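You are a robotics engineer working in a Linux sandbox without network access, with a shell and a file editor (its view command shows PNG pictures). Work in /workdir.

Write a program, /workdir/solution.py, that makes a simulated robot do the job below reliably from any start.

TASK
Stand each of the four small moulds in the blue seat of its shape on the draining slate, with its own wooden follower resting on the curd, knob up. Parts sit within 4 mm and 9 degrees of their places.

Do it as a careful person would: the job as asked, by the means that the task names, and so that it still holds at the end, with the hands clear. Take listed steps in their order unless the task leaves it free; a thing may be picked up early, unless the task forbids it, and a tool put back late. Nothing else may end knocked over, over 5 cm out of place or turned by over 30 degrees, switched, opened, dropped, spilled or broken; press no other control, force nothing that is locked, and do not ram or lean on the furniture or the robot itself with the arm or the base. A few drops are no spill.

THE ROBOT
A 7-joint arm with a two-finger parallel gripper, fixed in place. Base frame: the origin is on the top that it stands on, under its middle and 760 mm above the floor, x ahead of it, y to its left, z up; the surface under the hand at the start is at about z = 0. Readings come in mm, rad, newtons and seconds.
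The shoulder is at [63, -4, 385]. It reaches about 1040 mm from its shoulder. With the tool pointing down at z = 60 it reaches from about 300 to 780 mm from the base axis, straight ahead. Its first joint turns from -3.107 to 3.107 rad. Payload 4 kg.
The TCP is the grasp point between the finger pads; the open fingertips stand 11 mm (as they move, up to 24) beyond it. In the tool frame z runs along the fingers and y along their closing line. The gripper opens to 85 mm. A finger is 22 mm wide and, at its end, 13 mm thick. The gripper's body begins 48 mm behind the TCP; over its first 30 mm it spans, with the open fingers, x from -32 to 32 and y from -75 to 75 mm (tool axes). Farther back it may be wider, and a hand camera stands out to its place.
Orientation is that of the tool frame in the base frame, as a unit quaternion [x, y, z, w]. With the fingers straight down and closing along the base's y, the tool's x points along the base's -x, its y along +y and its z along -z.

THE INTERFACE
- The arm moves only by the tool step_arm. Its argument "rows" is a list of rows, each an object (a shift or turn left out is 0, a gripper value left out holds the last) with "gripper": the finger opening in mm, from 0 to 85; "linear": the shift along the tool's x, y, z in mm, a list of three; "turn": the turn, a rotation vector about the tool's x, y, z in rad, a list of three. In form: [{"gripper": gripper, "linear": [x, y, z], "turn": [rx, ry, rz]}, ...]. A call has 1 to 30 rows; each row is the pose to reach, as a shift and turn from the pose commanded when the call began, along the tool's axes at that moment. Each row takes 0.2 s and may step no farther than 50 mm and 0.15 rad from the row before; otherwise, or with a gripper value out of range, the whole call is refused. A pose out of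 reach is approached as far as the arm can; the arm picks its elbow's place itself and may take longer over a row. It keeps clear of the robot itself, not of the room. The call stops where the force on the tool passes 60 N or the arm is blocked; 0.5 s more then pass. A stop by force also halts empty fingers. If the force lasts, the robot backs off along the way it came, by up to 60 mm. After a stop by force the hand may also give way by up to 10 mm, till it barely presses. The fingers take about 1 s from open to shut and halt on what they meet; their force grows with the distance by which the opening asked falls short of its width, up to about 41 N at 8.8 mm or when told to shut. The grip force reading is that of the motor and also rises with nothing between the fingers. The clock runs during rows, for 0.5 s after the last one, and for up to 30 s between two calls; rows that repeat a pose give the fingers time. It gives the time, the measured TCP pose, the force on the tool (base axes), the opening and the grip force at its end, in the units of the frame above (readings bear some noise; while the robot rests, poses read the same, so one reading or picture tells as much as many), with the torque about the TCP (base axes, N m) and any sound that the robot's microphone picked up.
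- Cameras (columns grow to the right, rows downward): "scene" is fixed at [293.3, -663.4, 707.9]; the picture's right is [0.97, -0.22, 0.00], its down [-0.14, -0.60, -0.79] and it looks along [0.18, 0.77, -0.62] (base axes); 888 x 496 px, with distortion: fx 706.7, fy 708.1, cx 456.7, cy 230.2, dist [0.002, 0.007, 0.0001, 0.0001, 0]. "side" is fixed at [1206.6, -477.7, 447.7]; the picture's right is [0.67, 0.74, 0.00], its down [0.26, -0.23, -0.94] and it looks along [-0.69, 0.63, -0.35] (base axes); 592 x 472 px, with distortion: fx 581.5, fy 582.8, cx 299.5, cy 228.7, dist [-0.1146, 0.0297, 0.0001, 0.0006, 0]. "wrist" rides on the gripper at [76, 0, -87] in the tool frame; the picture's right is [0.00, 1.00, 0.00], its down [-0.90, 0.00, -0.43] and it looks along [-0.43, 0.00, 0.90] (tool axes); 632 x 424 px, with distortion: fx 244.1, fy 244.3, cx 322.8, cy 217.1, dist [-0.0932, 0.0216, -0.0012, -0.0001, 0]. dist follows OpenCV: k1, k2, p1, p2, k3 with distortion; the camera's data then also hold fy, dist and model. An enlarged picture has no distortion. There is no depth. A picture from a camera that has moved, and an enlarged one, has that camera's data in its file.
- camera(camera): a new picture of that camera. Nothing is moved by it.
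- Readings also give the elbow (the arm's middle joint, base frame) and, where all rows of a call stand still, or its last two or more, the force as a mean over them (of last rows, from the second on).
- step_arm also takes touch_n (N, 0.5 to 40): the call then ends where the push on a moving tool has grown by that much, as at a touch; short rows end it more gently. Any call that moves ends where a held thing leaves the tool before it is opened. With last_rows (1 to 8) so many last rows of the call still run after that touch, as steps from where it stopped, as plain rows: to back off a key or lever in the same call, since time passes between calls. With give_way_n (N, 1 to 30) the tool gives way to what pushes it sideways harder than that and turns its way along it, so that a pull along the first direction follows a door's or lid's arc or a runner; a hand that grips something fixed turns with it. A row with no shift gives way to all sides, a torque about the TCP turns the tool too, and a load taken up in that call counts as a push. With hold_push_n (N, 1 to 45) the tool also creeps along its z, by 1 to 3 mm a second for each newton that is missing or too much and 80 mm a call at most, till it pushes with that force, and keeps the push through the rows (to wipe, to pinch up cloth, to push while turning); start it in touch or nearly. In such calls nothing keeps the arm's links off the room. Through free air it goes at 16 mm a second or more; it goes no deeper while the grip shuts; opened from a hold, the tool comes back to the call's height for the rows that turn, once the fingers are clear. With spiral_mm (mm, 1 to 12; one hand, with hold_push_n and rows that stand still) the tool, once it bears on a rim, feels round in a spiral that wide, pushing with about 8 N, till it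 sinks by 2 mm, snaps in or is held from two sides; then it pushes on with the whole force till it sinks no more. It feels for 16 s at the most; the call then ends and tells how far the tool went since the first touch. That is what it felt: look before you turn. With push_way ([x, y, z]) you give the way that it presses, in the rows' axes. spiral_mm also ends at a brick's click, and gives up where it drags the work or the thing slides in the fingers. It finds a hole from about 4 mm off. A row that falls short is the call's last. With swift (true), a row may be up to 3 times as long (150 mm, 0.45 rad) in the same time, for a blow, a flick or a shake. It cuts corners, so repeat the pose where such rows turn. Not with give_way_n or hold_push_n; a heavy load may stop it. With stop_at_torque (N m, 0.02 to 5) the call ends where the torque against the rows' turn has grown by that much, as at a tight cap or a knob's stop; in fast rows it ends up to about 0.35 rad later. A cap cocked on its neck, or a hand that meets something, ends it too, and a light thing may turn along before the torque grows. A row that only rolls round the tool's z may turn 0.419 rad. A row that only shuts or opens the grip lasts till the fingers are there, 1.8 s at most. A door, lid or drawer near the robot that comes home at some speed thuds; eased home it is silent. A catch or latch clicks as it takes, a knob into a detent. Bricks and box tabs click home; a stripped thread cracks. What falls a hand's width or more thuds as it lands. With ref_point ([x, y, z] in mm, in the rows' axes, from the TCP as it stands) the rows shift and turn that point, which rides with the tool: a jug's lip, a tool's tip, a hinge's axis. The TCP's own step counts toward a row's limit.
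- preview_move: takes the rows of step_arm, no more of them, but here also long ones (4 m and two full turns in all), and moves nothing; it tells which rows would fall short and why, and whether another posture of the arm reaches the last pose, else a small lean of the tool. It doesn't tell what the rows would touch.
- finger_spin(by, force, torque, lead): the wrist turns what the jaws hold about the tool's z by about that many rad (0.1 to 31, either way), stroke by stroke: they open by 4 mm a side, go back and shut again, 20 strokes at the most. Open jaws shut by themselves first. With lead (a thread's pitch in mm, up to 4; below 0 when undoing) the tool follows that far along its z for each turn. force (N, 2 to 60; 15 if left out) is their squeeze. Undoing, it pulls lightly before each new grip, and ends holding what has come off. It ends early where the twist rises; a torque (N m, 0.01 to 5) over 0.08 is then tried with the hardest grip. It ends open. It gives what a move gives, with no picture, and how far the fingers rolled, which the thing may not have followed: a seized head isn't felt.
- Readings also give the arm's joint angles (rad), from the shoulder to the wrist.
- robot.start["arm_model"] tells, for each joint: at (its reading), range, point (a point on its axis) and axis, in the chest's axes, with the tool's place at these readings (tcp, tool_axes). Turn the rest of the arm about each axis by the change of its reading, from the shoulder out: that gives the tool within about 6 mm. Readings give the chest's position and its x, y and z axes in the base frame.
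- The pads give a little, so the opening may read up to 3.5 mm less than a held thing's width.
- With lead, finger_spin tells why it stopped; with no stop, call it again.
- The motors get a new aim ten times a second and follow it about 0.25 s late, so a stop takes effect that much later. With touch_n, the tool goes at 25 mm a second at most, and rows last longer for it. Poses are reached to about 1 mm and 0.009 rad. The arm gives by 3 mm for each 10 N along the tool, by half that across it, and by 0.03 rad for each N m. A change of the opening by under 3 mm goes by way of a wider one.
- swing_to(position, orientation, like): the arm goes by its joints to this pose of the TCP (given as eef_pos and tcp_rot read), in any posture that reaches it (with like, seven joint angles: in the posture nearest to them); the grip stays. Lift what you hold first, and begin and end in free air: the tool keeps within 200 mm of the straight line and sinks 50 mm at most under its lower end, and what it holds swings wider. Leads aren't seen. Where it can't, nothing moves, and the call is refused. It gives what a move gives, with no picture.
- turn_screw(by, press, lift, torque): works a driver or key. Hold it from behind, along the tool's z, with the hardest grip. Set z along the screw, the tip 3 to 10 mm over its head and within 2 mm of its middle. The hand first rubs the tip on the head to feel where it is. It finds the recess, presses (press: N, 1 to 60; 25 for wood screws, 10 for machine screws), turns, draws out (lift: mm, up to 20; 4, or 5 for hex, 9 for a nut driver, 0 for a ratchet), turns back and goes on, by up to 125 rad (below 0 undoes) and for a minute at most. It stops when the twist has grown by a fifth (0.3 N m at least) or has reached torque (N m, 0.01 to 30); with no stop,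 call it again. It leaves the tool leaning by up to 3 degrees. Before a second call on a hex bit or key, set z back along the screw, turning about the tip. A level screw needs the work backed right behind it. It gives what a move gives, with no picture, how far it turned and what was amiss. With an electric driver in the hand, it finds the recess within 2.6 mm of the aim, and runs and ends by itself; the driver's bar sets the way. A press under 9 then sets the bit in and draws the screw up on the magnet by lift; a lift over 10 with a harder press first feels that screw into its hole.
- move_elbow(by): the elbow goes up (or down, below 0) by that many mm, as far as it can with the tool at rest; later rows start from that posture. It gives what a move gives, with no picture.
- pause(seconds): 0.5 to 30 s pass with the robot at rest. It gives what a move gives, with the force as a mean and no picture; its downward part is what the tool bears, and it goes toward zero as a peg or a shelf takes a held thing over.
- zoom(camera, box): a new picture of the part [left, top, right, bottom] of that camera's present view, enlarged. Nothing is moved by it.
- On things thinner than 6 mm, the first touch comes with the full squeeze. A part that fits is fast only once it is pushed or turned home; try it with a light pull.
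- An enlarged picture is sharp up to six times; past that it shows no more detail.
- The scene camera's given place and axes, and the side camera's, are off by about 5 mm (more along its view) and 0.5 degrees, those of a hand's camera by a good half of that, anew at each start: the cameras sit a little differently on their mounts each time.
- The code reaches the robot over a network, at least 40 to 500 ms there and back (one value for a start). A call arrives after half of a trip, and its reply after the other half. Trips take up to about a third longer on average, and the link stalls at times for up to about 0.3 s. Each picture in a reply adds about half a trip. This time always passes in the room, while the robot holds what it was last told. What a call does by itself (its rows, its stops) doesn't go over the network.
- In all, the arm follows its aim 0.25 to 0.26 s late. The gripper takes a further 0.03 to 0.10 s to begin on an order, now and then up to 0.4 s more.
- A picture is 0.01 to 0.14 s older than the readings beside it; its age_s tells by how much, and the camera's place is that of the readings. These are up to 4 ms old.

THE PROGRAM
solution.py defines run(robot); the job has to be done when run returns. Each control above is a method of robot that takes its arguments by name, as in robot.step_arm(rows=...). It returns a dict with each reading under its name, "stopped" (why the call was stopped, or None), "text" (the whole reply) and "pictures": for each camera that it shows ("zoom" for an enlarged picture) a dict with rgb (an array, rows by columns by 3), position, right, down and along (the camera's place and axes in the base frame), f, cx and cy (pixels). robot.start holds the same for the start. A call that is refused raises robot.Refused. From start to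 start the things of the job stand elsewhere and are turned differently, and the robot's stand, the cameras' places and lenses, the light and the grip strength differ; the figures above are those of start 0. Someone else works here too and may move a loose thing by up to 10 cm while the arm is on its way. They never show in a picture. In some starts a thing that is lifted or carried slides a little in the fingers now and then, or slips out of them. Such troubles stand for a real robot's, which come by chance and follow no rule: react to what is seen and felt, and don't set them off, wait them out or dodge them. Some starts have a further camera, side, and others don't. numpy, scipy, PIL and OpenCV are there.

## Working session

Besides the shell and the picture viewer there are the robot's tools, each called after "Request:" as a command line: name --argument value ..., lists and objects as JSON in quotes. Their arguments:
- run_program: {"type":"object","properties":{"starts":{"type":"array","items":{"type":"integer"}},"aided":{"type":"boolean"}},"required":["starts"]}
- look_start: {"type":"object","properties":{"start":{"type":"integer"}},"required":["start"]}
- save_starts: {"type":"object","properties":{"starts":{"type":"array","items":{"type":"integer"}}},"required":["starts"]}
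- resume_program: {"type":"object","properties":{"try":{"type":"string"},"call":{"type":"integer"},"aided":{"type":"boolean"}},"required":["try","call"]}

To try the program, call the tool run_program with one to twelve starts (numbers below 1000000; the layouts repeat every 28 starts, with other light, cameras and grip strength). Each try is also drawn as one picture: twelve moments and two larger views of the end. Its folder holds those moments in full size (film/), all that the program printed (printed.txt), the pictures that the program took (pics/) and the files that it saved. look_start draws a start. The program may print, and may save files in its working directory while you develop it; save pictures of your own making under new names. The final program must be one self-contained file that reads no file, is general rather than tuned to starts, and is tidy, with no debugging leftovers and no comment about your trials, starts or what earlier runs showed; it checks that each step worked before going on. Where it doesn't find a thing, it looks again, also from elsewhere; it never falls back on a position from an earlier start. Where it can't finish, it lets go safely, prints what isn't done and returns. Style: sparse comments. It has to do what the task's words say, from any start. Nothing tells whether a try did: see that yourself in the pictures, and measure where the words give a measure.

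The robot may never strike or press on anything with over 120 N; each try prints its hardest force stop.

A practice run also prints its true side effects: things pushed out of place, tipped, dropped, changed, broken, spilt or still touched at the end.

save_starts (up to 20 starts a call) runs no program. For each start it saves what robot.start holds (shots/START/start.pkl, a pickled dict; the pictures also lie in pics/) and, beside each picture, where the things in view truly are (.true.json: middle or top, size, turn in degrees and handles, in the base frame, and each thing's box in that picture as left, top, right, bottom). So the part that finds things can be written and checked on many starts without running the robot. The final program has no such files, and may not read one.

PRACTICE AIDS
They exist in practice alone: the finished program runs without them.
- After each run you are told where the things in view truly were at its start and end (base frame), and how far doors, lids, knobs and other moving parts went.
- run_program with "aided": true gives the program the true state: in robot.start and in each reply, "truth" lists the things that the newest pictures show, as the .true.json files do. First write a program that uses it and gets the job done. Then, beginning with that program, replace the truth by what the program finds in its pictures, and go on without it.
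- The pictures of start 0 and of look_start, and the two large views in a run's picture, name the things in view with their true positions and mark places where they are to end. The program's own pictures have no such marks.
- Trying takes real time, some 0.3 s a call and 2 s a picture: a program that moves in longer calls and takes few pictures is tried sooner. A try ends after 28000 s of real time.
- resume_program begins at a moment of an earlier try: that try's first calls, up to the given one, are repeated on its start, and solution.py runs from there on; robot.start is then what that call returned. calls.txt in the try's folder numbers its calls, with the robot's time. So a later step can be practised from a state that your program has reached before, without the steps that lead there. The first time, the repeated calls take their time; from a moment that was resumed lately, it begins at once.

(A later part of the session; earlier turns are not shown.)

```bash
cd /workdir && ls && ls dev src && wc -l src/*.py && cat src/1_geometry.py
```

```text
dev
pics
runs
shots
solution.py
src
start0
dev:
a.jpg
b.jpg
base0.py
build.sh
cal.pkl
collect.py
data.py
draw.py
drops.py
eng.py
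ev.sh
l0.txt
l1.txt
loc0.pkl
loc1.pkl
m_scene_0.jpg
m_scene_12.jpg
m_scene_24.jpg
m_wrist_0.jpg
m_wrist_12.jpg
m_wrist_24.jpg
model.pkl
modelfit.py
rect.py
slips.py
spy.py
src_v1
stats.py
t_close.py
t_col.py
t_col2.py
t_hand.py
t_loc.py
t_loc2.py
t_loc3.py
t_parts.py
t_plan.py
t_prof.py
t_sheet.py
t_slate.py
t_spot.py
t_x.py
t_y.py
tab.py
tab.txt
tab2.py
tr.sh

src:
1_geometry.py
2_vision.py
3_arm.py
4_plan.py
5_job.py
  204 src/1_geometry.py
  333 src/2_vision.py
  157 src/3_arm.py
  273 src/4_plan.py
  435 src/5_job.py
 1402 total
"""Stand four cheese moulds in their seats on the slate and lay each one's follower on its curd.

Lengths are in mm, poses are 4x4 matrices in the base frame. A part's origin is the middle of its foot.
"""
from collections import Counter, namedtuple
from contextlib import suppress
from functools import lru_cache
from itertools import product
from operator import itemgetter

import cv2
import numpy as np
from scipy.ndimage import maximum_filter
from scipy.spatial import ConvexHull
from scipy.spatial.transform import Rotation

UP = np.array([0.0, 0.0, 1.0])
inverse = np.linalg.inv
norm = np.linalg.norm
first = itemgetter(0)


# Geometry

def unit(v):
    return v / np.maximum(norm(v, axis=-1, keepdims=True), 1e-12)


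def wrap(angle):
    return (angle + np.pi) % (2 * np.pi) - np.pi


def turn(vector):
    return cv2.Rodrigues(np.array(vector, float))[0]


def turn_between(a, b):
    return Rotation.from_matrix(b[:3, :3] @ a[:3, :3].T).as_rotvec()


def pose(rotation, position):
    m = np.eye(4)
    m[:3, :3], m[:3, 3] = rotation, position
    return m


def upright(x, y, z, yaw):
    return pose(turn(yaw * UP), (x, y, z))


def shifted(m, by):
    return pose(m[:3, :3], m[:3, 3] + by)


def apply(m, points):
    return points @ m[:3, :3].T + m[:3, 3]


def yaw_of(m):
    return np.arctan2(m[1, 0] - m[0, 1], m[0, 0] + m[1, 1])


def tilt_of(m):
    return np.degrees(np.arccos(np.clip(m[2, 2], -1, 1)))


def apart(a, b):
    return norm(a[:2, 3] - b[:2, 3])


def lattice(*spans):
    return np.stack(np.meshgrid(*spans), -1).reshape(-1, len(spans))


def circle(count, turns=1):
    """Angles evenly spread over a full turn, or over one of its equal shares."""
    return np.linspace(0, 2 * np.pi / turns, max(1, round(count / turns)), endpoint=False)


def level(angle):
    return np.array([np.cos(angle), np.sin(angle), 0.0])


def repeated(corner, times):
    z = np.array([complex(*p) for p in corner])
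    z = np.concatenate([z * np.exp(2j * np.pi * k / times) for k in range(times)])
    return np.c_[z.real, z.imag]


def mirrored(half):
    return np.array(half + [(-x, y) for x, y in half[-2:0:-1]])


def ring(polygon, grow, z):
    along = unit(np.roll(polygon, -1, 0) - polygon)
    out = np.c_[along[:, 1], -along[:, 0]]
    before = np.roll(out, 1, 0)
    mitre = (out + before) / (1 + (out * before).sum(1))[:, None]
    return np.c_[polygon + grow * mitre, np.full(len(polygon), z)]


def loft(polygon, profile):
    return np.array([ring(polygon, grow, z) for grow, z in profile])


def box(low, high):
    (x0, y0, z0), (x1, y1, z1) = np.minimum(low, high), np.maximum(low, high)
    return loft(np.array([(x0, y0), (x1, y0), (x1, y1), (x0, y1)], float), [(0, z0), (0, z1)])


class Solid:
    """A body made of lofts (stacks of rings). A hollow loft ends inside itself, on a floor whose edge shows."""

    def __init__(self, lofts, hollow=False, capped=True, spacing=2.0):
        edges, triangles = [], []
        for rings in lofts:
            ahead = np.roll(rings, -1, 1)
            n = rings.shape[1]
            sides = unit(np.cross((ahead - rings)[:-1], rings[1:] - rings[:-1]))
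            faces = [np.tile(-UP, (n, 1)), *sides, np.tile(-UP if hollow else UP, (n, 1))]
            for k in range(len(rings)):
                edges += zip(rings[k], ahead[k], faces[k + 1], faces[k])
            for k in range(len(rings) - 1):
                edges += zip(rings[k], rings[k + 1], np.roll(sides[k], 1, 0), sides[k])
                triangles += [*zip(rings[k], ahead[k], ahead[k + 1]), *zip(rings[k], ahead[k + 1], rings[k + 1])]
            if capped:
                triangles += zip(ahead[0], rings[0], [rings[0].mean(0)] * n)
                triangles += zip(rings[-1], ahead[-1], [rings[-1].mean(0)] * n)
        self.triangles = np.array(triangles)
        self.vertices = np.concatenate([rings.reshape(-1, 3) for rings in lofts])
        self.middle = (self.vertices.min(0) + self.vertices.max(0)) / 2
        self.radius = norm(self.vertices - self.middle, axis=1).max()
        self.planes = np.unique(ConvexHull(self.vertices).equations.round(3), axis=0)
        a, b, left, right = map(np.array, zip(*edges))
        length = norm(b - a, axis=1)
        counts = np.maximum(1, np.round(length / spacing)).astype(int)
        edge = np.repeat(np.arange(len(a)), counts)
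        share = np.concatenate([(np.arange(c) + 0.5) / c for c in counts])[:, None]
        self.points = a[edge] * (1 - share) + b[edge] * share
        self.tangents, self.lengths = unit(b - a)[edge], (length / counts)[edge]
        self.left, self.right = left[edge], right[edge]

    def contour(self, where, eye, screens=None):
        """The outline seen from the eye: points, outward directions across the line of sight, lengths."""
        sight = (eye - where[:3, 3]) @ where[:3, :3] - self.points
        front = np.einsum('ij,ij->i', sight, self.left) > 0
        keep = front != (np.einsum('ij,ij->i', sight, self.right) > 0)
        points = apply(where, self.points[keep])
        tangents = self.tangents[keep] @ where[:3, :3].T * np.where(front[keep], 1, -1)[:, None]
        across = np.cross(tangents, unit(eye - points))
        lengths, across = self.lengths[keep] * norm(across, axis=1), unit(across)
        triangles = apply(where, self.triangles)
        if screens is not None:
            triangles = np.concatenate([triangles, screens])
        seen = ~hidden(points + 0.05 * across, eye, triangles)
        return points[seen], across[seen], lengths[seen]

    def resting(self, rotation, place):
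        """The pose with this rotation that has the middle over the place and the lowest point as high as it."""
        return pose(rotation, place - np.r_[(rotation @ self.middle)[:2], (self.vertices @ rotation[2]).min()])

    def distance(self, where, points):
        local = (points - where[:3, 3]) @ where[:3, :3]
        return (local @ self.planes[:, :3].T + self.planes[:, 3]).max(1).min()


def hidden(points, eye, triangles):
    a, b, c = (triangles - eye).transpose(1, 0, 2)
    bc = np.cross(b, c)
    volume = np.einsum('ij,ij->i', a, bc)
    facing = volume < -1e-3
    a, b, c, scale = a[facing], b[facing], c[facing], volume[facing, None]
    u, v, w = ((points - eye) @ (side / scale).T for side in (bc[facing], np.cross(c, a), np.cross(a, b)))
    return ((u > 0) & (v > 0) & (w > 0) & (u + v + w > 1.003)).any(1)


# The things of the job

OUTLINES = {
    'heart': mirrored([(0, -30.7), (6.9, -26.8), (23.9, -4.9), (28.4, 5.1), (27.9, 15.1), (21.9, 23.0),
                       (14.0, 25.6), (7.1, 23.6), (0, 19.1)]),
    'round': repeated([(27.9, 0)], 20),
    'triangle': repeated([(9.5, 24.4), (3.8, 29.2), (-3.8, 29.2), (-9.5, 24.4)], 3),
    'square': repeated([(25.4, 17.5), (23.1, 23.1), (17.5, 25.4)], 4),
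}
SYMMETRY = {'heart': 1, 'round': 20, 'triangle': 3, 'square': 4}
SEAT_PLACE = {'heart': -118.5, 'round': -39.5, 'triangle': 39.5, 'square': 118.5}
SLATE_TOP, SEAT_TOP, MOULD_TOP, CURD, KNOB_RADIUS = 13.6, 23.0, 48.0, 33.0, 9.0
HOLE_ROWS = np.array([12.8, 22.2, 31.0])
MOULD_PROFILE = [(0, 0), (0, 47.7), (-0.8, MOULD_TOP), (-2.9, 45.7), (-2.9, CURD)]
SEAT_PROFILE = [(5.6, 13.3), (5.6, 22.5), (4.4, SEAT_TOP), (1.1, 19.8), (1.1, 13.3)]
PLATE_PROFILE = [(-4.1, 0.3), (-4.1, 8.7)]
KNOB = loft(repeated([(KNOB_RADIUS + 0.1, 0)], 16), [(-1.0, 8.7), (0, 22), (0, 35), (-2.4, 39)])

SOLIDS = {}
for _shape, _outline in OUTLINES.items():
    SOLIDS[_shape, 'mould'] = Solid([loft(_outline, MOULD_PROFILE)], hollow=True)
    SOLIDS[_shape, 'follower'] = Solid([loft(_outline, PLATE_PROFILE), KNOB])
SEATS = Solid([loft(OUTLINES[s] + (u, 0), SEAT_PROFILE) for s, u in SEAT_PLACE.items()], hollow=True, capped=False)
SLATE = Solid([box((-160, -44, 0), (160, 44, SEAT_TOP))])


def symmetries(name):
    return circle(SYMMETRY[name[0]])
```

```bash
cd /workdir && cat src/2_vision.py
```

```text
# Vision

SIGHTED = {'mould': 0.6, 'follower': 0.5}
LOCATED = {'mould': 0.72, 'follower': 0.52}


def fingertip(opening):
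    """How far the fingertips stand beyond the TCP."""
    return np.sqrt(57.15 ** 2 - (opening / 2 - 5.5) ** 2) - 33.0


def hand_boxes(opening, body=32):
    half, tip = opening / 2, fingertip(opening)
    boxes = [((-body, -75, -80), (body, 75, -48))]
    for side in (-1, 1):
        boxes += [((-11.5, side * half, tip - 38), (11.5, side * (half + 14), tip)),
                  ((-18, side * (half + 1), tip - 75), (18, side * (half + 33), tip - 38))]
    return boxes


def hand_triangles(tool, opening):
    return apply(tool, Solid([box(*b) for b in hand_boxes(opening, body=22)], spacing=100).triangles)


def blur(image, sigma):
    return cv2.GaussianBlur(image, (0, 0), sigma)


class View:
    """A picture in log colours, with its camera and with what is known to stand in front of the scene."""

    def __init__(self, picture, mount_error=np.zeros(6), screens=np.zeros((0, 3, 3))):
        self.picture, self.screens = picture, screens
        self.image = np.log(picture['rgb'].astype(np.float32) + 20)
        self.focal = np.array([picture['f'], picture.get('fy', picture['f'])])
        self.centre = np.array([picture['cx'], picture['cy']])
        self.dist = np.array(picture.get('dist', np.zeros(5)), float)
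        self.remount(mount_error)

    def remount(self, error):
        axes = np.array([self.picture[k] for k in ('right', 'down', 'along')], float).T
        self.eye, self.axes = self.picture['position'] + axes @ error[:3], axes @ turn(error[3:])

    def project(self, points):
        local = (points - self.eye) @ self.axes
        x, y = (np.clip(local[..., k] / np.maximum(local[..., 2], 1e-3), -3, 3) for k in (0, 1))
        k1, k2, p1, p2, k3 = self.dist
        r = x * x + y * y
        gain = 1 + r * (k1 + r * (k2 + r * k3))
        bent = [x * gain + 2 * p1 * x * y + p2 * (r + 2 * x * x), y * gain + p1 * (r + 2 * y * y) + 2 * p2 * x * y]
        return np.stack(bent, -1) * self.focal + self.centre

    def frames(self, points, margin=2):
        pixel = self.project(points)
        return ((pixel > margin) & (pixel < np.array(self.image.shape[1::-1]) - 1 - margin)).all(-1)

    def shows(self, points):
        return self.frames(points) & ~hidden(points, self.eye, self.screens)

    def sample(self, points):
        pixel = self.project(points).astype(np.float32)
        return cv2.remap(self.image, pixel[..., 0], pixel[..., 1], cv2.INTER_LINEAR, borderMode=cv2.BORDER_REPLICATE)

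    def grain(self, point):
        """Millimetres to a pixel at the point."""
        return (point - self.eye) @ self.axes[:, 2] / self.focal[0]

    def plan(self, z, step):
        """The plane at this height, as far as the arm reaches and the picture shows: points, colours, what is seen."""
        span = np.arange(-1.3, 1.3, step / (self.eye[2] - z)) * (self.eye[2] - z)
        points = np.stack(np.broadcast_arrays(self.eye[0] + span, self.eye[1] + span[:, None], z), -1)
        seen = self.frames(points) & (norm(points[..., :2], axis=-1) < 1100)
        seen[seen] = self.shows(points[seen])
        x, y, w, h = cv2.boundingRect(seen.astype(np.uint8))
        crop = np.s_[y:y + max(h, 2), x:x + max(w, 2)]
        return points[crop], self.sample(points[crop]), seen[crop]


class Patch:
    """The directions of the sharp edges round a point, for sliding outlines over."""

    def __init__(self, view, centre, radius, step, slack):
        self.view, self.centre, self.step = view, centre, max(step, 0.7 * view.grain(centre))
        self.ahead = unit(centre - view.eye)
        right = unit(np.cross(view.axes[:, 1], self.ahead))
        self.axes = np.array([right, np.cross(self.ahead, right)])
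        self.half = int(radius / self.step)
        span = np.arange(-self.half, self.half + 1) * self.step
        grid = centre + span[:, None] * self.axes[0] + span[:, None, None] * self.axes[1]
        colours = view.sample(grid)
        sharp = blur(colours, 0.8) - 0.6 * blur(colours, 2.5)
        slope = np.gradient(sharp, axis=1) + 1j * np.gradient(sharp, axis=0)
        doubled = (slope * slope).sum(2)
        size = np.abs(doubled)
        field = doubled / (size + max(4 * np.median(size), 0.008 ** 2)) * view.frames(grid)
        self.field = blur(np.dstack([field.real, field.imag]).astype(np.float32), max(slack / self.step, 0.3))

    def cells(self, points):
        rays = points - self.view.eye
        rays = rays * (norm(self.centre - self.view.eye) / (rays @ self.ahead))[:, None]
        return np.round(rays @ self.axes.T / self.step).astype(int)

    def scores(self, solid, where, n):
        """How well the body's outline lies on edges (1 for sharp ones all round), slid by up to n cells each way."""
        points, across, lengths = solid.contour(where, self.view.eye)
        cells = self.cells(points) + self.half - n
        keep = ((cells >= 0) & (cells <= 2 * (self.half - n))).all(1) & self.view.shows(points)
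        doubled = unit(across[keep] @ self.axes.T) @ (1, 1j)
        doubled = doubled * doubled * lengths[keep] / max(lengths[keep].sum(), 0.7 * lengths.sum())
        windows = np.lib.stride_tricks.sliding_window_view(self.field, (2 * n + 1, 2 * n + 1), axis=(0, 1))
        weights = np.c_[doubled.real, doubled.imag].astype(np.float32)
        return np.tensordot(weights, windows[cells[keep, 1], cells[keep, 0]], 2)

    def match(self, solid, where, reach=0.0, keep_height=True):
        """The best score of the body within reach of this pose, and its pose there."""
        n = int(reach / self.step)
        scores = self.scores(solid, where, n)
        row, column = np.unravel_index(scores.argmax(), scores.shape)
        shift = (np.array([column, row]) - n) * self.step @ self.axes
        if keep_height:
            shift = shift - self.ahead * shift[2] / self.ahead[2]
        return float(scores.max()), shifted(where, shift)


def edge_offsets(view, solid, where, reach):
    """For points of the outline: how far outward the picture's edge lies, and how much that is to be trusted."""
    points, across, lengths = solid.contour(where, view.eye, view.screens)
    keep = view.frames(points, 4)
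    points, across, lengths = points[keep], across[keep], lengths[keep]
    if len(points) < 10:
        return points, across, np.zeros(len(points)), np.zeros(len(points))
    fine = max(0.2, 0.7 * view.grain(points.mean(0)), reach / 12)
    reach, step = max(reach, 2.5 * fine), 0.7 * fine
    count = int(reach / step) + 10
    s = np.arange(-count, count + 1) * step
    along = unit(np.cross(across, points - view.eye))[:, None]
    lines = points[:, None] + s[:, None] * across[:, None]
    profile = sum(view.sample(lines + k * along) for k in (-0.7, 0, 0.7)) / 3
    narrow, wide = (cv2.GaussianBlur(profile, (0, 1), k * fine / step, sigmaY=0.01) for k in (1, 4))
    strength = norm(np.gradient(narrow - 0.7 * wide, axis=1), axis=2)
    peak = (strength >= np.roll(strength, 1, 1)) & (strength > np.roll(strength, -1, 1)) & (np.abs(s) <= reach)
    best = np.argmax(peak * strength * np.exp(-(s / reach) ** 2), 1).clip(1, len(s) - 2)
    rows = np.arange(len(points))
    a, b, c = (strength[rows, best + k] for k in (-1, 0, 1))
    offsets = s[best] + step * np.clip(0.5 * (a - c) / np.minimum(a - 2 * b + c, -1e-9), -1, 1)
    trust = lengths * peak[rows, best] * b / (b + 0.5 * np.median(b) + 1e-6) / (1 + (offsets / (0.35 * reach)) ** 2)
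    return points, across, offsets, trust


STANDING = (10, 10, 0.05, 0.02, 0.02, 10)
LOOSE = (10, 10, 10, 10, 10, 10)


def refine(solid, where, views, spread=STANDING, reaches=(1.8, 1.4, 1, 0.8), axes=np.eye(3)):
    """Fits the pose to the edges. The spread says how far it may stray, in mm and degrees about the axes."""
    stiffness = np.diag(1 / (np.array(spread) * np.repeat([1, np.pi / 180], 3)) ** 2)
    strayed = np.zeros(6)
    for reach in reaches:
        pivot = apply(where, solid.middle)
        normal, pull = stiffness.copy(), -stiffness @ strayed
        for view in views:
            points, across, offsets, trust = edge_offsets(view, solid, where, reach)
            jacobian = np.c_[across @ axes, np.cross(points - pivot, across) @ axes]
            normal += jacobian.T @ (jacobian * trust[:, None])
            pull += jacobian.T @ (trust * offsets)
        step = np.linalg.solve(normal, pull)
        strayed += step
        rotation = turn(axes @ step[3:])
        where = pose(rotation, pivot + axes @ step[:3] - rotation @ pivot) @ where
    return where


def agreement(view, solid, where):
    return Patch(view, apply(where, solid.middle), solid.radius + 4, 0.5, 0.5).match(solid, where)[0]


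def track(view, solid, where, reach, spread=STANDING):
    """The body's pose within reach of this one, at the same height and tilt."""
    patch = Patch(view, apply(where, solid.middle), solid.radius + reach + 8, 0.7, 0.9)
    return refine(solid, patch.match(solid, where, reach)[1], [view], spread)


def calibrate(views, slate):
    """The slate's pose and the hand camera's mounting error, from views of the seats from several sides."""
    spread = np.array([30, 30, 1.5, 0.002, 0.002, 0.2, 4, 4, 4, 0.008, 0.008, 0.008])
    stiffness, state = np.diag(1 / spread ** 2), np.zeros(12)
    where = slate
    for reach in (12, 10, 8):
        normal, pull = stiffness.copy(), -stiffness @ state
        for view in views:
            # Each view is fitted by itself first, so that the mounting error cannot pair wrong edges.
            _, own = Patch(view, apply(where, SEATS.middle), 170, 0.8, 1.0).match(SEATS, where, reach)
            own = refine(SEATS, own, [view], (10, 10, 5, 0.5, 0.5, 2), (2.5, 1.5, 1))
            points, across, offsets, trust = edge_offsets(view, SEATS, own, 1.0)
            offsets = offsets + ((points - apply(where @ inverse(own), points)) * across).sum(1)
            jacobian = np.c_[across, np.cross(points - where[:3, 3], across),
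                             -across @ view.axes, -np.cross(points - view.eye, across) @ view.axes]
            normal += jacobian.T @ (jacobian * trust[:, None])
            pull += jacobian.T @ (trust * offsets)
        state += np.linalg.solve(normal, pull)
        where = pose(turn(state[3:6]) @ slate[:3, :3], slate[:3, 3] + state[:3])
        for view in views:
            view.remount(state[6:])
    return where, state[6:]


def find_slate(view):
    """The likeliest pose of the row of blue seats, and the share of it that shows."""
    step, half = 2.5, 66
    points, colours, seen = view.plan(20.0, step)
    blue = np.clip((colours[..., 2] - colours[..., 0] - 0.3) / 0.3, 0, 1) * seen
    if blue.sum() < 50:
        return 0.0, None
    x, y, w, h = cv2.boundingRect((blue > 0.5).astype(np.uint8))
    blue = blur(np.pad(blue[y:y + h, x:x + w], half + 20).astype(np.float32), 1.0)
    rings = [ring(OUTLINES[shape] + (u, 0), 3.3, 0) for shape, u in SEAT_PLACE.items()]
    best = 0.0, None
    for yaw in np.radians(np.arange(0, 360, 3)):
        drawing = np.zeros((2 * half + 1, 2 * half + 1), np.float32)
        corners = [np.round(16 * (apply(upright(0, 0, 0, yaw), r)[:, :2] / step + half)).astype(np.int32) for r in rings]
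        drawing = blur(cv2.polylines(drawing, corners, True, 1.0, 2, shift=4), 1.0)
        kernel = drawing - blur(drawing, 5.0)
        _, score, _, (column, row) = cv2.minMaxLoc(cv2.matchTemplate(blue, kernel / (kernel * drawing).sum(), cv2.TM_CCORR))
        if score > best[0]:
            best = score, upright(*(points[0, 0, :2] + step * np.array([x + column - 20, y + row - 20])), 0, yaw)
    return best


def blobs(view, kind, count=10):
    """Places where the colours hint at a pale mould or at a dark follower."""
    step = 3.0
    points, colours, seen = view.plan(32.0 if kind == 'mould' else 15.0, step)
    paleness, light = colours[..., 2] - colours[..., 0], colours.mean(2)
    if kind == 'mould':
        hint, usable = np.minimum(paleness, 0) + 0.4 * light, seen & (paleness < 0.25)
    else:
        hint, usable = -light, seen & (paleness < -0.12)
    weight = usable.astype(np.float32)
    near, far = (blur(hint * weight, s / step) / (blur(weight, s / step) + 1e-4) for s in (12, 35))
    contrast = (near - far) * blur(weight, 10 / step) ** 2 * seen
    peaks = (contrast == maximum_filter(contrast, 9)) & (contrast > 0.04)
    return points[peaks][np.argsort(-contrast[peaks])[:count]]


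def coloured_like(view, name, where):
    """Whether the mould's rim is whiter, or the follower's plate browner and darker, than the ground round it."""
    shape, kind = name
    own = ring(OUTLINES[shape], -1.2, MOULD_TOP) if kind == 'mould' else ring(0.6 * OUTLINES[shape], 0, 8.7)
    own, ground = (np.median(view.sample(apply(where, p)[None])[0], 0) for p in (own, ring(OUTLINES['round'], 17, 0)))
    paleness, lighter = own[2] - own[0], (own - ground).mean()
    return paleness < 0.12 and lighter > 0.1 if kind == 'mould' else paleness < -0.2 and lighter < -0.2


def identify(view, kind, place, reach):
    """The best upright fit of a part of this kind near the place: its score, name and pose."""
    patch = Patch(view, place + 22 * UP, reach + 48, 1.0, 1.0)
    tries = []
    for shape, turns in SYMMETRY.items():
        yaws = circle(36 if turns < 10 else 1, turns)
        matches = [(*patch.match(SOLIDS[shape, kind], upright(*place, yaw), reach), (shape, kind)) for yaw in yaws]
        tries += sorted(matches, key=first, reverse=True)[:2]
    fits = [(0.0, None, None)]
    for score, where, name in tries:
        if score > max(0.7 * max(map(first, tries)), 0.35):
            turned = (where @ upright(0, 0, 0, yaw) for yaw in np.radians([-6, -3, 0, 3, 6]))
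            _, where = max((patch.match(SOLIDS[name], w, 8) for w in turned), key=first)
            where = refine(SOLIDS[name], where, [view])
            fits.append((agreement(view, SOLIDS[name], where), name, where))
    return max(fits, key=first)


def spot(view, kind, table):
    """The parts of this kind that stand on the table in the picture."""
    found = []
    for point in blobs(view, kind):
        if all(norm(point[:2] - where[:2, 3]) > 35 for _, _, where in found):
            score, name, where = identify(view, kind, np.r_[point[:2], table], 26)
            if score > SIGHTED[kind] and coloured_like(view, name, where):
                found.append((score, name, where))
    return found


def right_way_round(views, shape, where):
    """A mould's outline is the same from both ends, but its drain holes lie nearer to its foot."""
    corners = ring(OUTLINES[shape], 0, 0)
    sides = np.roll(corners, -1, 0) - corners
    wall = np.concatenate([a + np.arange(0, 1, 0.4 / norm(side))[:, None] * side for a, side in zip(corners, sides)])
    outward = unit(np.cross(np.gradient(wall, axis=0), UP)) @ where[:3, :3].T
    heights = np.arange(0, MOULD_TOP + 0.1, 0.4)
    grid = apply(where, wall + heights[:, None, None] * UP)
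    speckle = np.zeros(len(heights))
    for view in views:
        facing = np.clip((outward * unit(view.eye - grid[0])).sum(1) - 0.15, 0, 1)
        light = view.sample(grid).mean(2)
        filled = np.minimum(*(cv2.morphologyEx(light, cv2.MORPH_CLOSE, np.ones(size)) for size in ((1, 13), (13, 1))))
        speckle += np.minimum(filled - light, 0.3) ** 2 @ facing
    rows = np.abs(heights[:, None] - HOLE_ROWS).min(1) < 1.7
    flip = pose(np.diag([-1.0, 1, -1]), MOULD_TOP * UP)
    return where if speckle @ rows >= speckle[::-1] @ rows else where @ flip


def brownness(view, solid, where):
    a, b, c = apply(where, solid.triangles).transpose(1, 0, 2)
    middles = (a + b + c) / 3
    areas = np.maximum((np.cross(b - a, c - a) * unit(view.eye - middles)).sum(1), 0)
    colours = view.sample(middles[None])[0]
    return np.average(colours[:, 0] - colours[:, 2], weights=areas)


def locate(views, name, base):
    """The best fit, in any attitude, of a part whose lowest point is near the base: its score and pose."""
    solid, centre = SOLIDS[name], base + 22 * UP
    patches = [Patch(view, centre, 90, 1.7, 1.7) for view in views]
    span = np.arange(-30, 31, 2.5)
    shifts = lattice(span, span, np.arange(-15, 19, 3.0))
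    shifts = shifts[norm(shifts[:, :2], axis=1) < 31]
    cells = [patch.cells(centre + shifts) for patch in patches]
    reaches = [np.abs(c).max() for c in cells]
    indices = [(c + n) @ (1, 2 * n + 1) for c, n in zip(cells, reaches)]
    tries = []
    # Moulds are tried foot up only: that outline fits them whichever end shows.
    for tilt in np.radians(np.arange(90 if name[1] == 'mould' else 0, 181, 15)):
        for way, yaw in product(circle(24 * np.sin(tilt)), circle(24, SYMMETRY[name[0]])):
            where = solid.resting(turn(tilt * level(way)) @ turn(yaw * UP), base)
            total = sum(patch.scores(solid, where, n).take(k) for patch, n, k in zip(patches, reaches, indices))
            tries.append((total.max(), shifted(where, shifts[total.argmax()])))
    fits = [(0.0, np.eye(4))]
    for _, where in sorted(tries, key=first)[-50:]:
        where = refine(solid, where, views, LOOSE, (5, 4, 3, 2.2, 1.6, 1.2, 1))
        if name[1] == 'mould' or np.mean([brownness(view, solid, where) for view in views]) > 0.25:
            fits.append((np.mean([agreement(view, solid, where) for view in views]), where))
    score, where = max(fits, key=first)
    return score, right_way_round(views, name[0], where) if name[1] == 'mould' else where
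```

```bash
cd /workdir && cat src/3_arm.py src/4_plan.py
```

```text
# The arm

SHOULDER = np.array([60.0, 0.0, 385.0])
WRIST_TO_TCP = 309.0
DOWNWARD = np.diag([1.0, -1.0, -1.0])
STRAIGHT = np.zeros((2, 3))


def tool_rotation(heading, lean, roll=0.0):
    """Fingers down with the camera towards the heading; a lean swings the fingers that way."""
    return turn(heading * UP) @ DOWNWARD @ turn((0, lean, 0)) @ turn((roll, 0, 0))


def tool_angles(tool):
    minus_heading, lean, roll = Rotation.from_matrix(DOWNWARD @ tool[:3, :3]).as_euler('ZYX')
    return -minus_heading, lean, roll


def bearing(point):
    return np.arctan2(point[1] - SHOULDER[1], point[0] - SHOULDER[0])


def polar(tool):
    """Radius, bearing, height, heading from that bearing, lean and roll."""
    heading, lean, roll = tool_angles(tool)
    p = tool[:3, 3]
    return np.array([norm((p - SHOULDER)[:2]), bearing(p), p[2], wrap(heading - bearing(p)), lean, roll])


def from_polar(radius, angle, height, twist, lean, roll=0.0):
    place = (SHOULDER[0] + radius * np.cos(angle), SHOULDER[1] + radius * np.sin(angle), height)
    return pose(tool_rotation(angle + twist, lean, roll), place)


def at_least(coordinates, height):
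    return np.r_[coordinates[:2], max(coordinates[2], height), coordinates[3:]]


def stretch(tool):
    return norm(tool[:3, 3] - WRIST_TO_TCP * tool[:3, 2] - SHOULDER)


def bulge(bend, share):
    return 3 * share * (1 - share) * ((1 - share) * bend[0] + share * bend[1])


def sweep(start, goal, pace, bend=STRAIGHT):
    """Poses from start to goal round the shoulder, eased at both ends. The bend draws either half aside."""
    def at(share):
        return shifted(from_polar(*(start + (goal - start) * share)), bulge(bend, share))

    fine = np.array([at(share) for share in np.linspace(0, 1, 31)])
    efforts = [max(norm((b - a)[:3, 3]) / pace, norm(turn_between(a, b)) / 0.125, 1e-9) for a, b in zip(fine, fine[1:])]
    progress = np.r_[0, np.cumsum(efforts)]
    steps = [1] if progress[-1] < 1 else np.r_[0.5, np.ones(int(progress[-1])), 0.6, 0.25]
    shares = np.interp(np.cumsum(steps) / np.sum(steps), progress / progress[-1], np.linspace(0, 1, 31))
    return [at(share) for share in shares]


class Arm:
    def __init__(self, robot):
        self.robot = robot
        self.reading = robot.start
        self.aim = self.tool
        self.lens = robot.start['pictures']['wrist']
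        axes = np.array([self.lens[k] for k in ('right', 'down', 'along')]).T
        self.camera_in_tool = inverse(self.tool) @ pose(axes, self.lens['position'])
        self.mount_error = np.zeros(6)

    @property
    def tool(self):
        return pose(Rotation.from_quat(self.reading['tcp_rot']).as_matrix(), self.reading['eef_pos'])

    @property
    def opening(self):
        return self.reading['grip_width']

    def follow(self, poses, opening=None, **options):
        """Runs through the poses; gives the reason if the arm was stopped."""
        for k in range(0, len(poses), 30):
            chunk, rows = poses[k:k + 30], []
            for target in chunk:
                step = inverse(self.aim) @ target
                rows.append({'linear': step[:3, 3].tolist(), 'turn': turn_between(np.eye(4), step).tolist()})
                if opening is not None:
                    rows[-1]['gripper'] = float(np.clip(opening, 0, 85))
            self.reading = self.robot.step_arm(rows=rows, **options)
            miss = self.tool[:3, 3] - chunk[-1][:3, 3]
            twist = turn_between(chunk[-1], self.tool)
            if self.reading['stopped'] or norm(miss) > 6 or norm(twist) > 0.04:
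                self.aim = self.tool
                return self.reading['stopped'] or 'fell short'
            # The tool wanders a little round its aim, so a reading only nudges the estimate of it.
            self.aim = pose(turn(0.4 * twist) @ chunk[-1][:3, :3], chunk[-1][:3, 3] + 0.3 * miss)
        return None

    def here(self):
        now = polar(self.aim)
        last_joint = self.reading['joint angles'][6]
        if abs(now[3]) > 2.6 and now[3] * last_joint < 0:
            now[3] += 2 * np.pi * np.sign(last_joint)
        return now

    def wound_up(self):
        joints = np.abs(self.reading['joint angles'])
        return joints[2] > 1.1 or joints[4] > 2.0 or joints[6] > 3.0

    def line(self, goal, pace=20.0, **options):
        shift, twist = goal[:3, 3] - self.aim[:3, 3], turn_between(self.aim, goal)
        count = int(max(norm(shift) / pace, norm(twist) / 0.1)) + 1
        shares = np.arange(1, count + 1) / count
        return self.follow([pose(turn(s * twist) @ self.aim[:3, :3], self.aim[:3, 3] + s * shift) for s in shares],
                           **options)

    def rise(self, by):
        """Straight up; the first try may end at once if a thing has just left the fingers."""
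        goal = shifted(self.aim, max(by, 0) * UP)
        return self.line(goal, 30) and self.line(goal, 30)

    def travel(self, goal, height, pace=40.0, bend=STRAIGHT, **options):
        """Up to the height, across, and down to the goal."""
        start, end = self.here(), polar(goal)
        up, over = at_least(start, height), at_least(end, height)
        poses = sweep(start, up, pace) + sweep(up, over, pace, bend) + sweep(over, end, pace)
        return self.follow(poses, **options)

    def swing(self, goal):
        """To the goal by the joints, with the elbow up and the wrist unwound; stays put if there is no such way."""
        _, angle, _, twist, _, _ = polar(goal)
        with suppress(self.robot.Refused):
            self.reading = self.robot.swing_to(position=goal[:3, 3].tolist(),
                                               orientation=Rotation.from_matrix(goal[:3, :3]).as_quat().tolist(),
                                               like=[float(angle), 0.5, 0.0, 1.5, 0.0, 0.8, float(twist)])
            self.aim = self.tool

    def grip(self, opening):
        self.reading = self.robot.step_arm(rows=[{'gripper': float(np.clip(opening, 0, 85))}])

    def viewpoint(self, point, distance, heading, lean, slant=0.0):
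        """The tool pose that has the camera this far from the point, slanted off the vertical towards the heading."""
        rotation = tool_rotation(heading, lean)
        way = np.sin(slant) * level(heading) + np.cos(slant) * UP
        return pose(rotation, point + distance * way - rotation @ self.camera_in_tool[:3, 3])

    def zoom(self, point, radius):
        camera = self.tool @ self.camera_in_tool
        right, down, along = camera[:3, :3].T
        whole = View({**self.lens, 'position': camera[:3, 3], 'right': right, 'down': down, 'along': along})
        pixels = whole.project(point + radius * np.array([right, -right, down, -down]))
        size = np.array(self.lens['rgb'].shape[1::-1])
        half = np.clip(np.ptp(pixels, axis=0) / 2, 36, size / 2)
        middle = np.clip((pixels.min(0) + pixels.max(0)) / 2, half, size - half)
        corners = [int(v) for v in np.r_[middle - half, middle + half]]
        return self.robot.zoom(camera='wrist', box=corners)['pictures']['zoom']

    def photograph(self):
        return self.robot.camera(camera='wrist')['pictures']['wrist']
# Planning

JAW_LINES = {'heart': (0, 37.7, 90, -37.7), 'round': range(0, 180, 18), 'triangle': (90, 210, 330), 'square': (0, 90)}
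KNOB_OUTLINE = repeated([(KNOB_RADIUS, 0)], 24)
LEANS = np.radians([0, 12, 23, 34, -12, -22])
RIGHTING_LEANS = np.radians(np.arange(-33, 56, 11))
GRIP_HEIGHTS = {'mould': (32.0, 18.0), 'follower': (30.0, 19.5)}
FALLS_UPRIGHT = {'mould': 25, 'follower': 40}
ON_ITS_SIDE = {'mould': 90, 'follower': 116}
FALLEN = 25
GAPE = 14.0
WRIST_BOXES = [((32, -18, -125), (100, 18, -76)), ((-60, -20, -124), (-32, 20, -80)),
               ((-40, -70, -132), (40, 70, -80)), ((-40, -50, -200), (82, 50, -132))]

Grasp = namedtuple('Grasp', 'tool width doubt')
Plan = namedtuple('Plan', 'cost grasp target')
NO_PLAN = Plan(np.inf, None, None)


def jaws(outline, line):
    """The middle and the width of the outline between pads that close along the line."""
    extent = outline @ level(line)[:2]
    ends = [outline[np.abs(extent - end) < 0.6].mean(0) for end in (extent.min(), extent.max())]
    return np.mean(ends, 0), np.ptp(extent)


@lru_cache(None)
def grasps(name):
    """Ways to hold the upright part so that the fingers stay above the rim that it goes into."""
    shape, kind = name
    pads, lowest = GRIP_HEIGHTS[kind]
    found = []
    for line in np.radians(JAW_LINES[shape] if kind == 'mould' else range(0, 180, 15)):
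        centre, width = jaws(OUTLINES[shape] if kind == 'mould' else KNOB_OUTLINE, line)
        for heading in (line - np.pi / 2, line + np.pi / 2):
            for lean in LEANS:
                rotation = tool_rotation(heading, lean)
                depth = (pads - lowest - 11 * abs(np.sin(lean))) / np.cos(lean)
                place = np.r_[centre, pads] + rotation[:, 2] * (depth - fingertip(width))
                found.append(Grasp(pose(rotation, place), width, 0))
    return found


def fallen_grasps(name, where, table):
    """Ways to hold the part as it lies, with the pads closing about along the axis that it has tipped over."""
    shape, kind = name
    sections = [(OUTLINES[shape], 27.0, 180)]
    if kind == 'follower':
        sections = [(KNOB_OUTLINE, 25.0, 95), (ring(OUTLINES[shape], -4.1, 0)[:, :2], 4.5, 180)]
    lines = [*np.radians(JAW_LINES[shape]), np.arctan2(where[2, 0], -where[2, 1])]
    found = []
    for (outline, pads, steepest), line in product(sections, lines):
        centre, width = jaws(outline, line)
        doubt = 0 if outline is KNOB_OUTLINE else 2 * (line == lines[-1]) + (kind == 'follower')
        middle, closing = apply(where, np.r_[centre, pads]), where[:3, :3] @ level(line)
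        for side, lean in product((-1, 1), RIGHTING_LEANS) if abs(closing[2]) < 0.4 else ():
            down = unit(closing * closing[2] - UP)
            rotation = np.c_[np.cross(side * closing, down), side * closing, down] @ turn((0, lean, 0))
            room = middle[2] - table - 3 - np.abs(rotation[2, :2]) @ (11.5, width / 2 + 20)
            depth = min(10, room / -rotation[2, 2])
            tool = inverse(where) @ pose(rotation, middle + rotation[:, 2] * (depth - fingertip(width)))
            if depth > -2 and 180 - tilt_of(tool) < steepest:
                found.append(Grasp(tool, width, doubt + max(5 - depth, 0) / 2))
    return found


@lru_cache(None)
def hand_points(opening):
    """Points on the surface of the hand, in the tool's frame."""
    clouds = []
    for a, b in hand_boxes(opening) + WRIST_BOXES:
        grid = lattice(*(np.linspace(0, 1, int(size // 12) + 2) for size in np.abs(np.subtract(a, b))))
        clouds.append(a + grid[((grid == 0) | (grid == 1)).any(1)] * np.subtract(b, a))
    return np.concatenate(clouds)


def backed(tool, distance):
    return shifted(tool, -distance * tool[:3, 2])


def strain(tool):
    """How awkward the pose is for the arm and the camera; infinite if it or the way out of it is beyond reach."""
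    reaches = [stretch(stop) for stop in (tool, backed(tool, 100), shifted(tool, 70 * UP))]
    twist = abs(wrap(np.arctan2(-tool[0, 1], tool[1, 1]) + np.pi - bearing(tool[:3, 3])))
    if min(reaches) < 240 or max(reaches) > 712 or twist > 2.65:
        return np.inf
    lean = ((180 - tilt_of(tool)) / 37) ** 2 + 3 * max(-tool[2, 0], 0)
    return lean + (twist / 1.7) ** 2 + max(max(reaches) - 660, 0) / 20 + max(330 - min(reaches), 0) / 50


class Bench:
    """Where the slate and the parts were last seen, and what follows from that for the hand."""

    def __init__(self):
        self.slate = None
        self.places = {}
        self.last_seen = {}
        self.footprints = []
        self.open_side = 0
        self.shunned = []

    @property
    def table(self):
        return self.slate[2, 3]

    def home(self, name):
        """Where the part belongs; a follower goes by its mould once that is seated."""
        shape, kind = name
        seat = self.slate @ upright(SEAT_PLACE[shape], 0, SLATE_TOP, 0)
        if kind == 'mould':
            return seat
        return (self.places[shape, 'mould'] if self.done((shape, 'mould')) else seat) @ upright(0, 0, CURD, 0)

    def due(self, name):
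        return name[1] == 'mould' or self.done((name[0], 'mould'))

    def done(self, name):
        if name not in self.places or not self.due(name):
            return False
        miss, turns = inverse(self.home(name)) @ self.places[name], SYMMETRY[name[0]]
        twist = np.degrees(wrap(turns * yaw_of(miss)) / turns) if name[0] != 'round' else 0
        return norm(miss[:2, 3]) < 3 and abs(miss[2, 3]) < 3.5 and abs(twist) < 7 and tilt_of(miss) < 5

    def on_table(self, name):
        return abs(self.places[name][2, 3] - self.table) < 3 and tilt_of(self.places[name]) < 3

    def middle(self, name):
        return apply(self.last_seen[name], SOLIDS[name].middle)

    def note(self, name, where):
        self.places[name] = self.last_seen[name] = where
        if self.on_table(name):
            self.footprints.append(where[:2, 3])

    def move_slate(self, slate):
        for name in [name for name in self.places if self.done(name)]:
            self.note(name, slate @ inverse(self.slate) @ self.places[name])
        self.slate = slate

    def screens(self, but=None):
        return [apply(where, SOLIDS[name].triangles) for name, where in self.places.items() if name != but]

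    def clearance(self, points, but):
        """The least distance from the points to the table, the slate and the other parts."""
        points = points[points[:, 2] < max(self.table + 130, points[:, 2].min() + 1)]
        gaps = [points[:, 2].min() - self.table, SLATE.distance(self.slate, points)]
        for name, where in self.places.items():
            near = points[norm(points[:, :2] - where[:2, 3], axis=1) < 75]
            if name != but and len(near):
                gaps.append(SOLIDS[name].distance(where, near))
        return min(gaps)

    def trespass(self, points):
        """How far the points reach into the unsurveyed space behind the slate, or round the robot's foot."""
        _, across, height = apply(inverse(self.slate), points).T
        behind = -self.open_side * across
        return max(np.minimum(behind - 95, 170 - height).max(), np.minimum(behind - 15, 28 - height).max(),
                   np.minimum(175 - norm(points[:, :2], axis=1), 120 - height).max(), 0)

    def beyond_table(self, points):
        """How far the points lie outside the area in which things have been seen to stand on the table."""
        planes = ConvexHull(np.concatenate([apply(self.slate, SLATE.vertices[:4])[:, :2], self.footprints])).equations
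        return (points[..., :2] @ planes[:, :2].T + planes[:, 2]).max(-1)

    def room(self, points, but):
        """The distance over the table from each point to the middle of the nearest other part."""
        others = [norm(points[..., :2] - self.middle(name)[:2], axis=-1) for name in self.places if name != but]
        return np.min(others + [np.full(points.shape[:-1], 500.0)], axis=0)

    def crowding(self, name, grasp, where):
        points = apply(where @ grasp.tool, hand_points(round(grasp.width + GAPE)))
        gap = self.clearance(points, name)
        return np.inf if gap < 1.5 else max(8 - gap, 0) / 2.5 + self.trespass(points) / 6

    def plan(self, name, source, ways, targets):
        """The easiest move from the source by one of these grasps; targets gives a grasp's (own cost, pose) pairs."""
        options = []
        for k, grasp in enumerate(ways):
            tool = source @ grasp.tool
            failures = sum(apart(tool, other) < 20 and norm(turn_between(tool, other)) < 0.3 for other in self.shunned)
            cost = 4 * failures + grasp.doubt + strain(tool)
            if cost < np.inf:
                options += [(cost + own + strain(target @ grasp.tool), k, target) for own, target in targets(grasp)]
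        at_source = lru_cache(None)(lambda k: self.crowding(name, ways[k], source))
        best = NO_PLAN
        for cost, k, target in sorted(options, key=first):
            if cost >= best.cost:
                break
            if cost + at_source(k) < best.cost:
                cost += at_source(k) + self.crowding(name, ways[k], target)
                best = min(best, Plan(cost, ways[k], target), key=first)
        return best

    def homeward(self, name, source):
        homes = [(0, self.home(name) @ upright(0, 0, 0, yaw)) for yaw in symmetries(name)]
        return self.plan(name, source, grasps(name), lambda _: homes)

    def free_spots(self, name, count=3):
        """Roomy places on the table in easy reach."""
        span = np.arange(-900, 900, 15.0)
        grid = lattice(span, span, [self.table])
        room, aside = self.room(grid, name), self.open_side * apply(inverse(self.slate), grid)[:, 1]
        cost = np.abs(norm(grid, axis=1) - 560) / 100 + np.maximum(105 - room, 0) / 12
        cost += norm(grid - self.middle(name), axis=1) / 400
        usable = (room > 68) & (aside > 90) & (self.beyond_table(grid) < -5)
        spots = []
        for point in grid[usable][np.argsort(cost[usable])]:
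            if all(norm(point - other) > 60 for other in spots):
                spots.append(point)
        return spots[:count]

    def detour(self, name, best):
        """A better move than the given one: to a free spot, turned so that another grasp takes it home from there."""
        source = self.places[name]
        for point, yaw in product(self.free_spots(name), circle(12)):
            stop = upright(*point, yaw)
            leg = self.plan(name, source, grasps(name), lambda _: [(3, stop)])
            if leg.cost < best.cost:
                onward = self.homeward(name, stop).cost if self.due(name) else 0
                best = min(best, leg._replace(cost=leg.cost + onward), key=first)
        return best

    def righting(self, name):
        """To a free spot, so nearly upright that it falls on its foot; else on its side, with its top to the arm."""
        source, kind, spots = self.places[name], name[1], self.free_spots(name)

        def stops(grasp):
            for lean in RIGHTING_LEANS:
                attitude = tool_rotation(0, lean) @ grasp.tool[:3, :3].T
                left = tilt_of(attitude) / FALLS_UPRIGHT[kind]
                if left < 1 or abs(tilt_of(attitude) - ON_ITS_SIDE[kind]) < 12:
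                    for point, yaw in product(spots, circle(12)):
                        stop = SOLIDS[name].resting(turn(yaw * UP) @ attitude, point)
                        yield left if left < 1 else 20 + 4 * stop[:3, 2] @ unit(point), stop

        return self.plan(name, source, fallen_grasps(name, source, self.table), stops)

    def next_move(self, name):
        source = self.places[name]
        if tilt_of(source) > FALLEN:
            return self.righting(name)
        best = NO_PLAN
        others = [other for other in self.places if other != name and not self.done(other)]
        if self.due(name) and all(norm((self.middle(other) - self.home(name)[:3, 3])[:2]) > 52 for other in others):
            best = self.homeward(name, source)
        elif self.on_table(name):
            return NO_PLAN
        best = self.detour(name, best) if best.cost > 7 else best
        return best if best.grasp or self.on_table(name) else self.righting(name)

    def route(self, name, start, end):
        """How to bend the way of a carried part so that it passes over clear table, and how much of it does not."""
        shares = np.linspace(0, 1, 25)[:, None]
        direct = np.array([from_polar(*p)[:3, 3] for p in start + (end - start) * shares])
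        pulls = lattice(*[np.arange(-240, 241, 60.0)] * 2, [0.0])
        ways = direct + bulge((pulls[:, None, None], pulls[None, :, None]), shares)
        along, across, _ = np.moveaxis(apply(inverse(self.slate), ways), -1, 0)
        off_slate = np.maximum(np.abs(along) - 160, self.open_side * across - 44)
        radius = norm((ways - SHOULDER)[..., :2], axis=-1)
        overreach = np.maximum(radius - max(start[0], end[0], 600), min(start[0], end[0], 400) - radius)
        hazard = (np.clip((62 - self.room(ways, name)) / 15, 0, 1.5) + np.clip((25 - off_slate) / 20, 0, 1)
                  + np.maximum(self.beyond_table(ways) + 10, 0) / 20 + np.maximum(overreach, 0) / 5)
        cost = (norm(np.diff(ways, axis=2), axis=-1) * (0.15 + (hazard[..., 1:] + hazard[..., :-1]) / 2)).sum(-1)
        return pulls[list(np.unravel_index(cost.argmin(), cost.shape))], cost.min()

    def passing_height(self, start, end, bend, points, but):
        """The lowest height of the tool at which the points that ride with it clear everything on the way."""
        allowed = max(self.trespass(apply(from_polar(*p), points)) for p in (start, end))
        for height in np.arange(min(start[2], end[2]), 300, 6):
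            clouds = [apply(tool, points) for tool in sweep(at_least(start, height), at_least(end, height), 25, bend)]
            if all(self.clearance(cloud, but) > 9 and self.trespass(cloud) <= allowed for cloud in clouds):
                return height
        return 300
```

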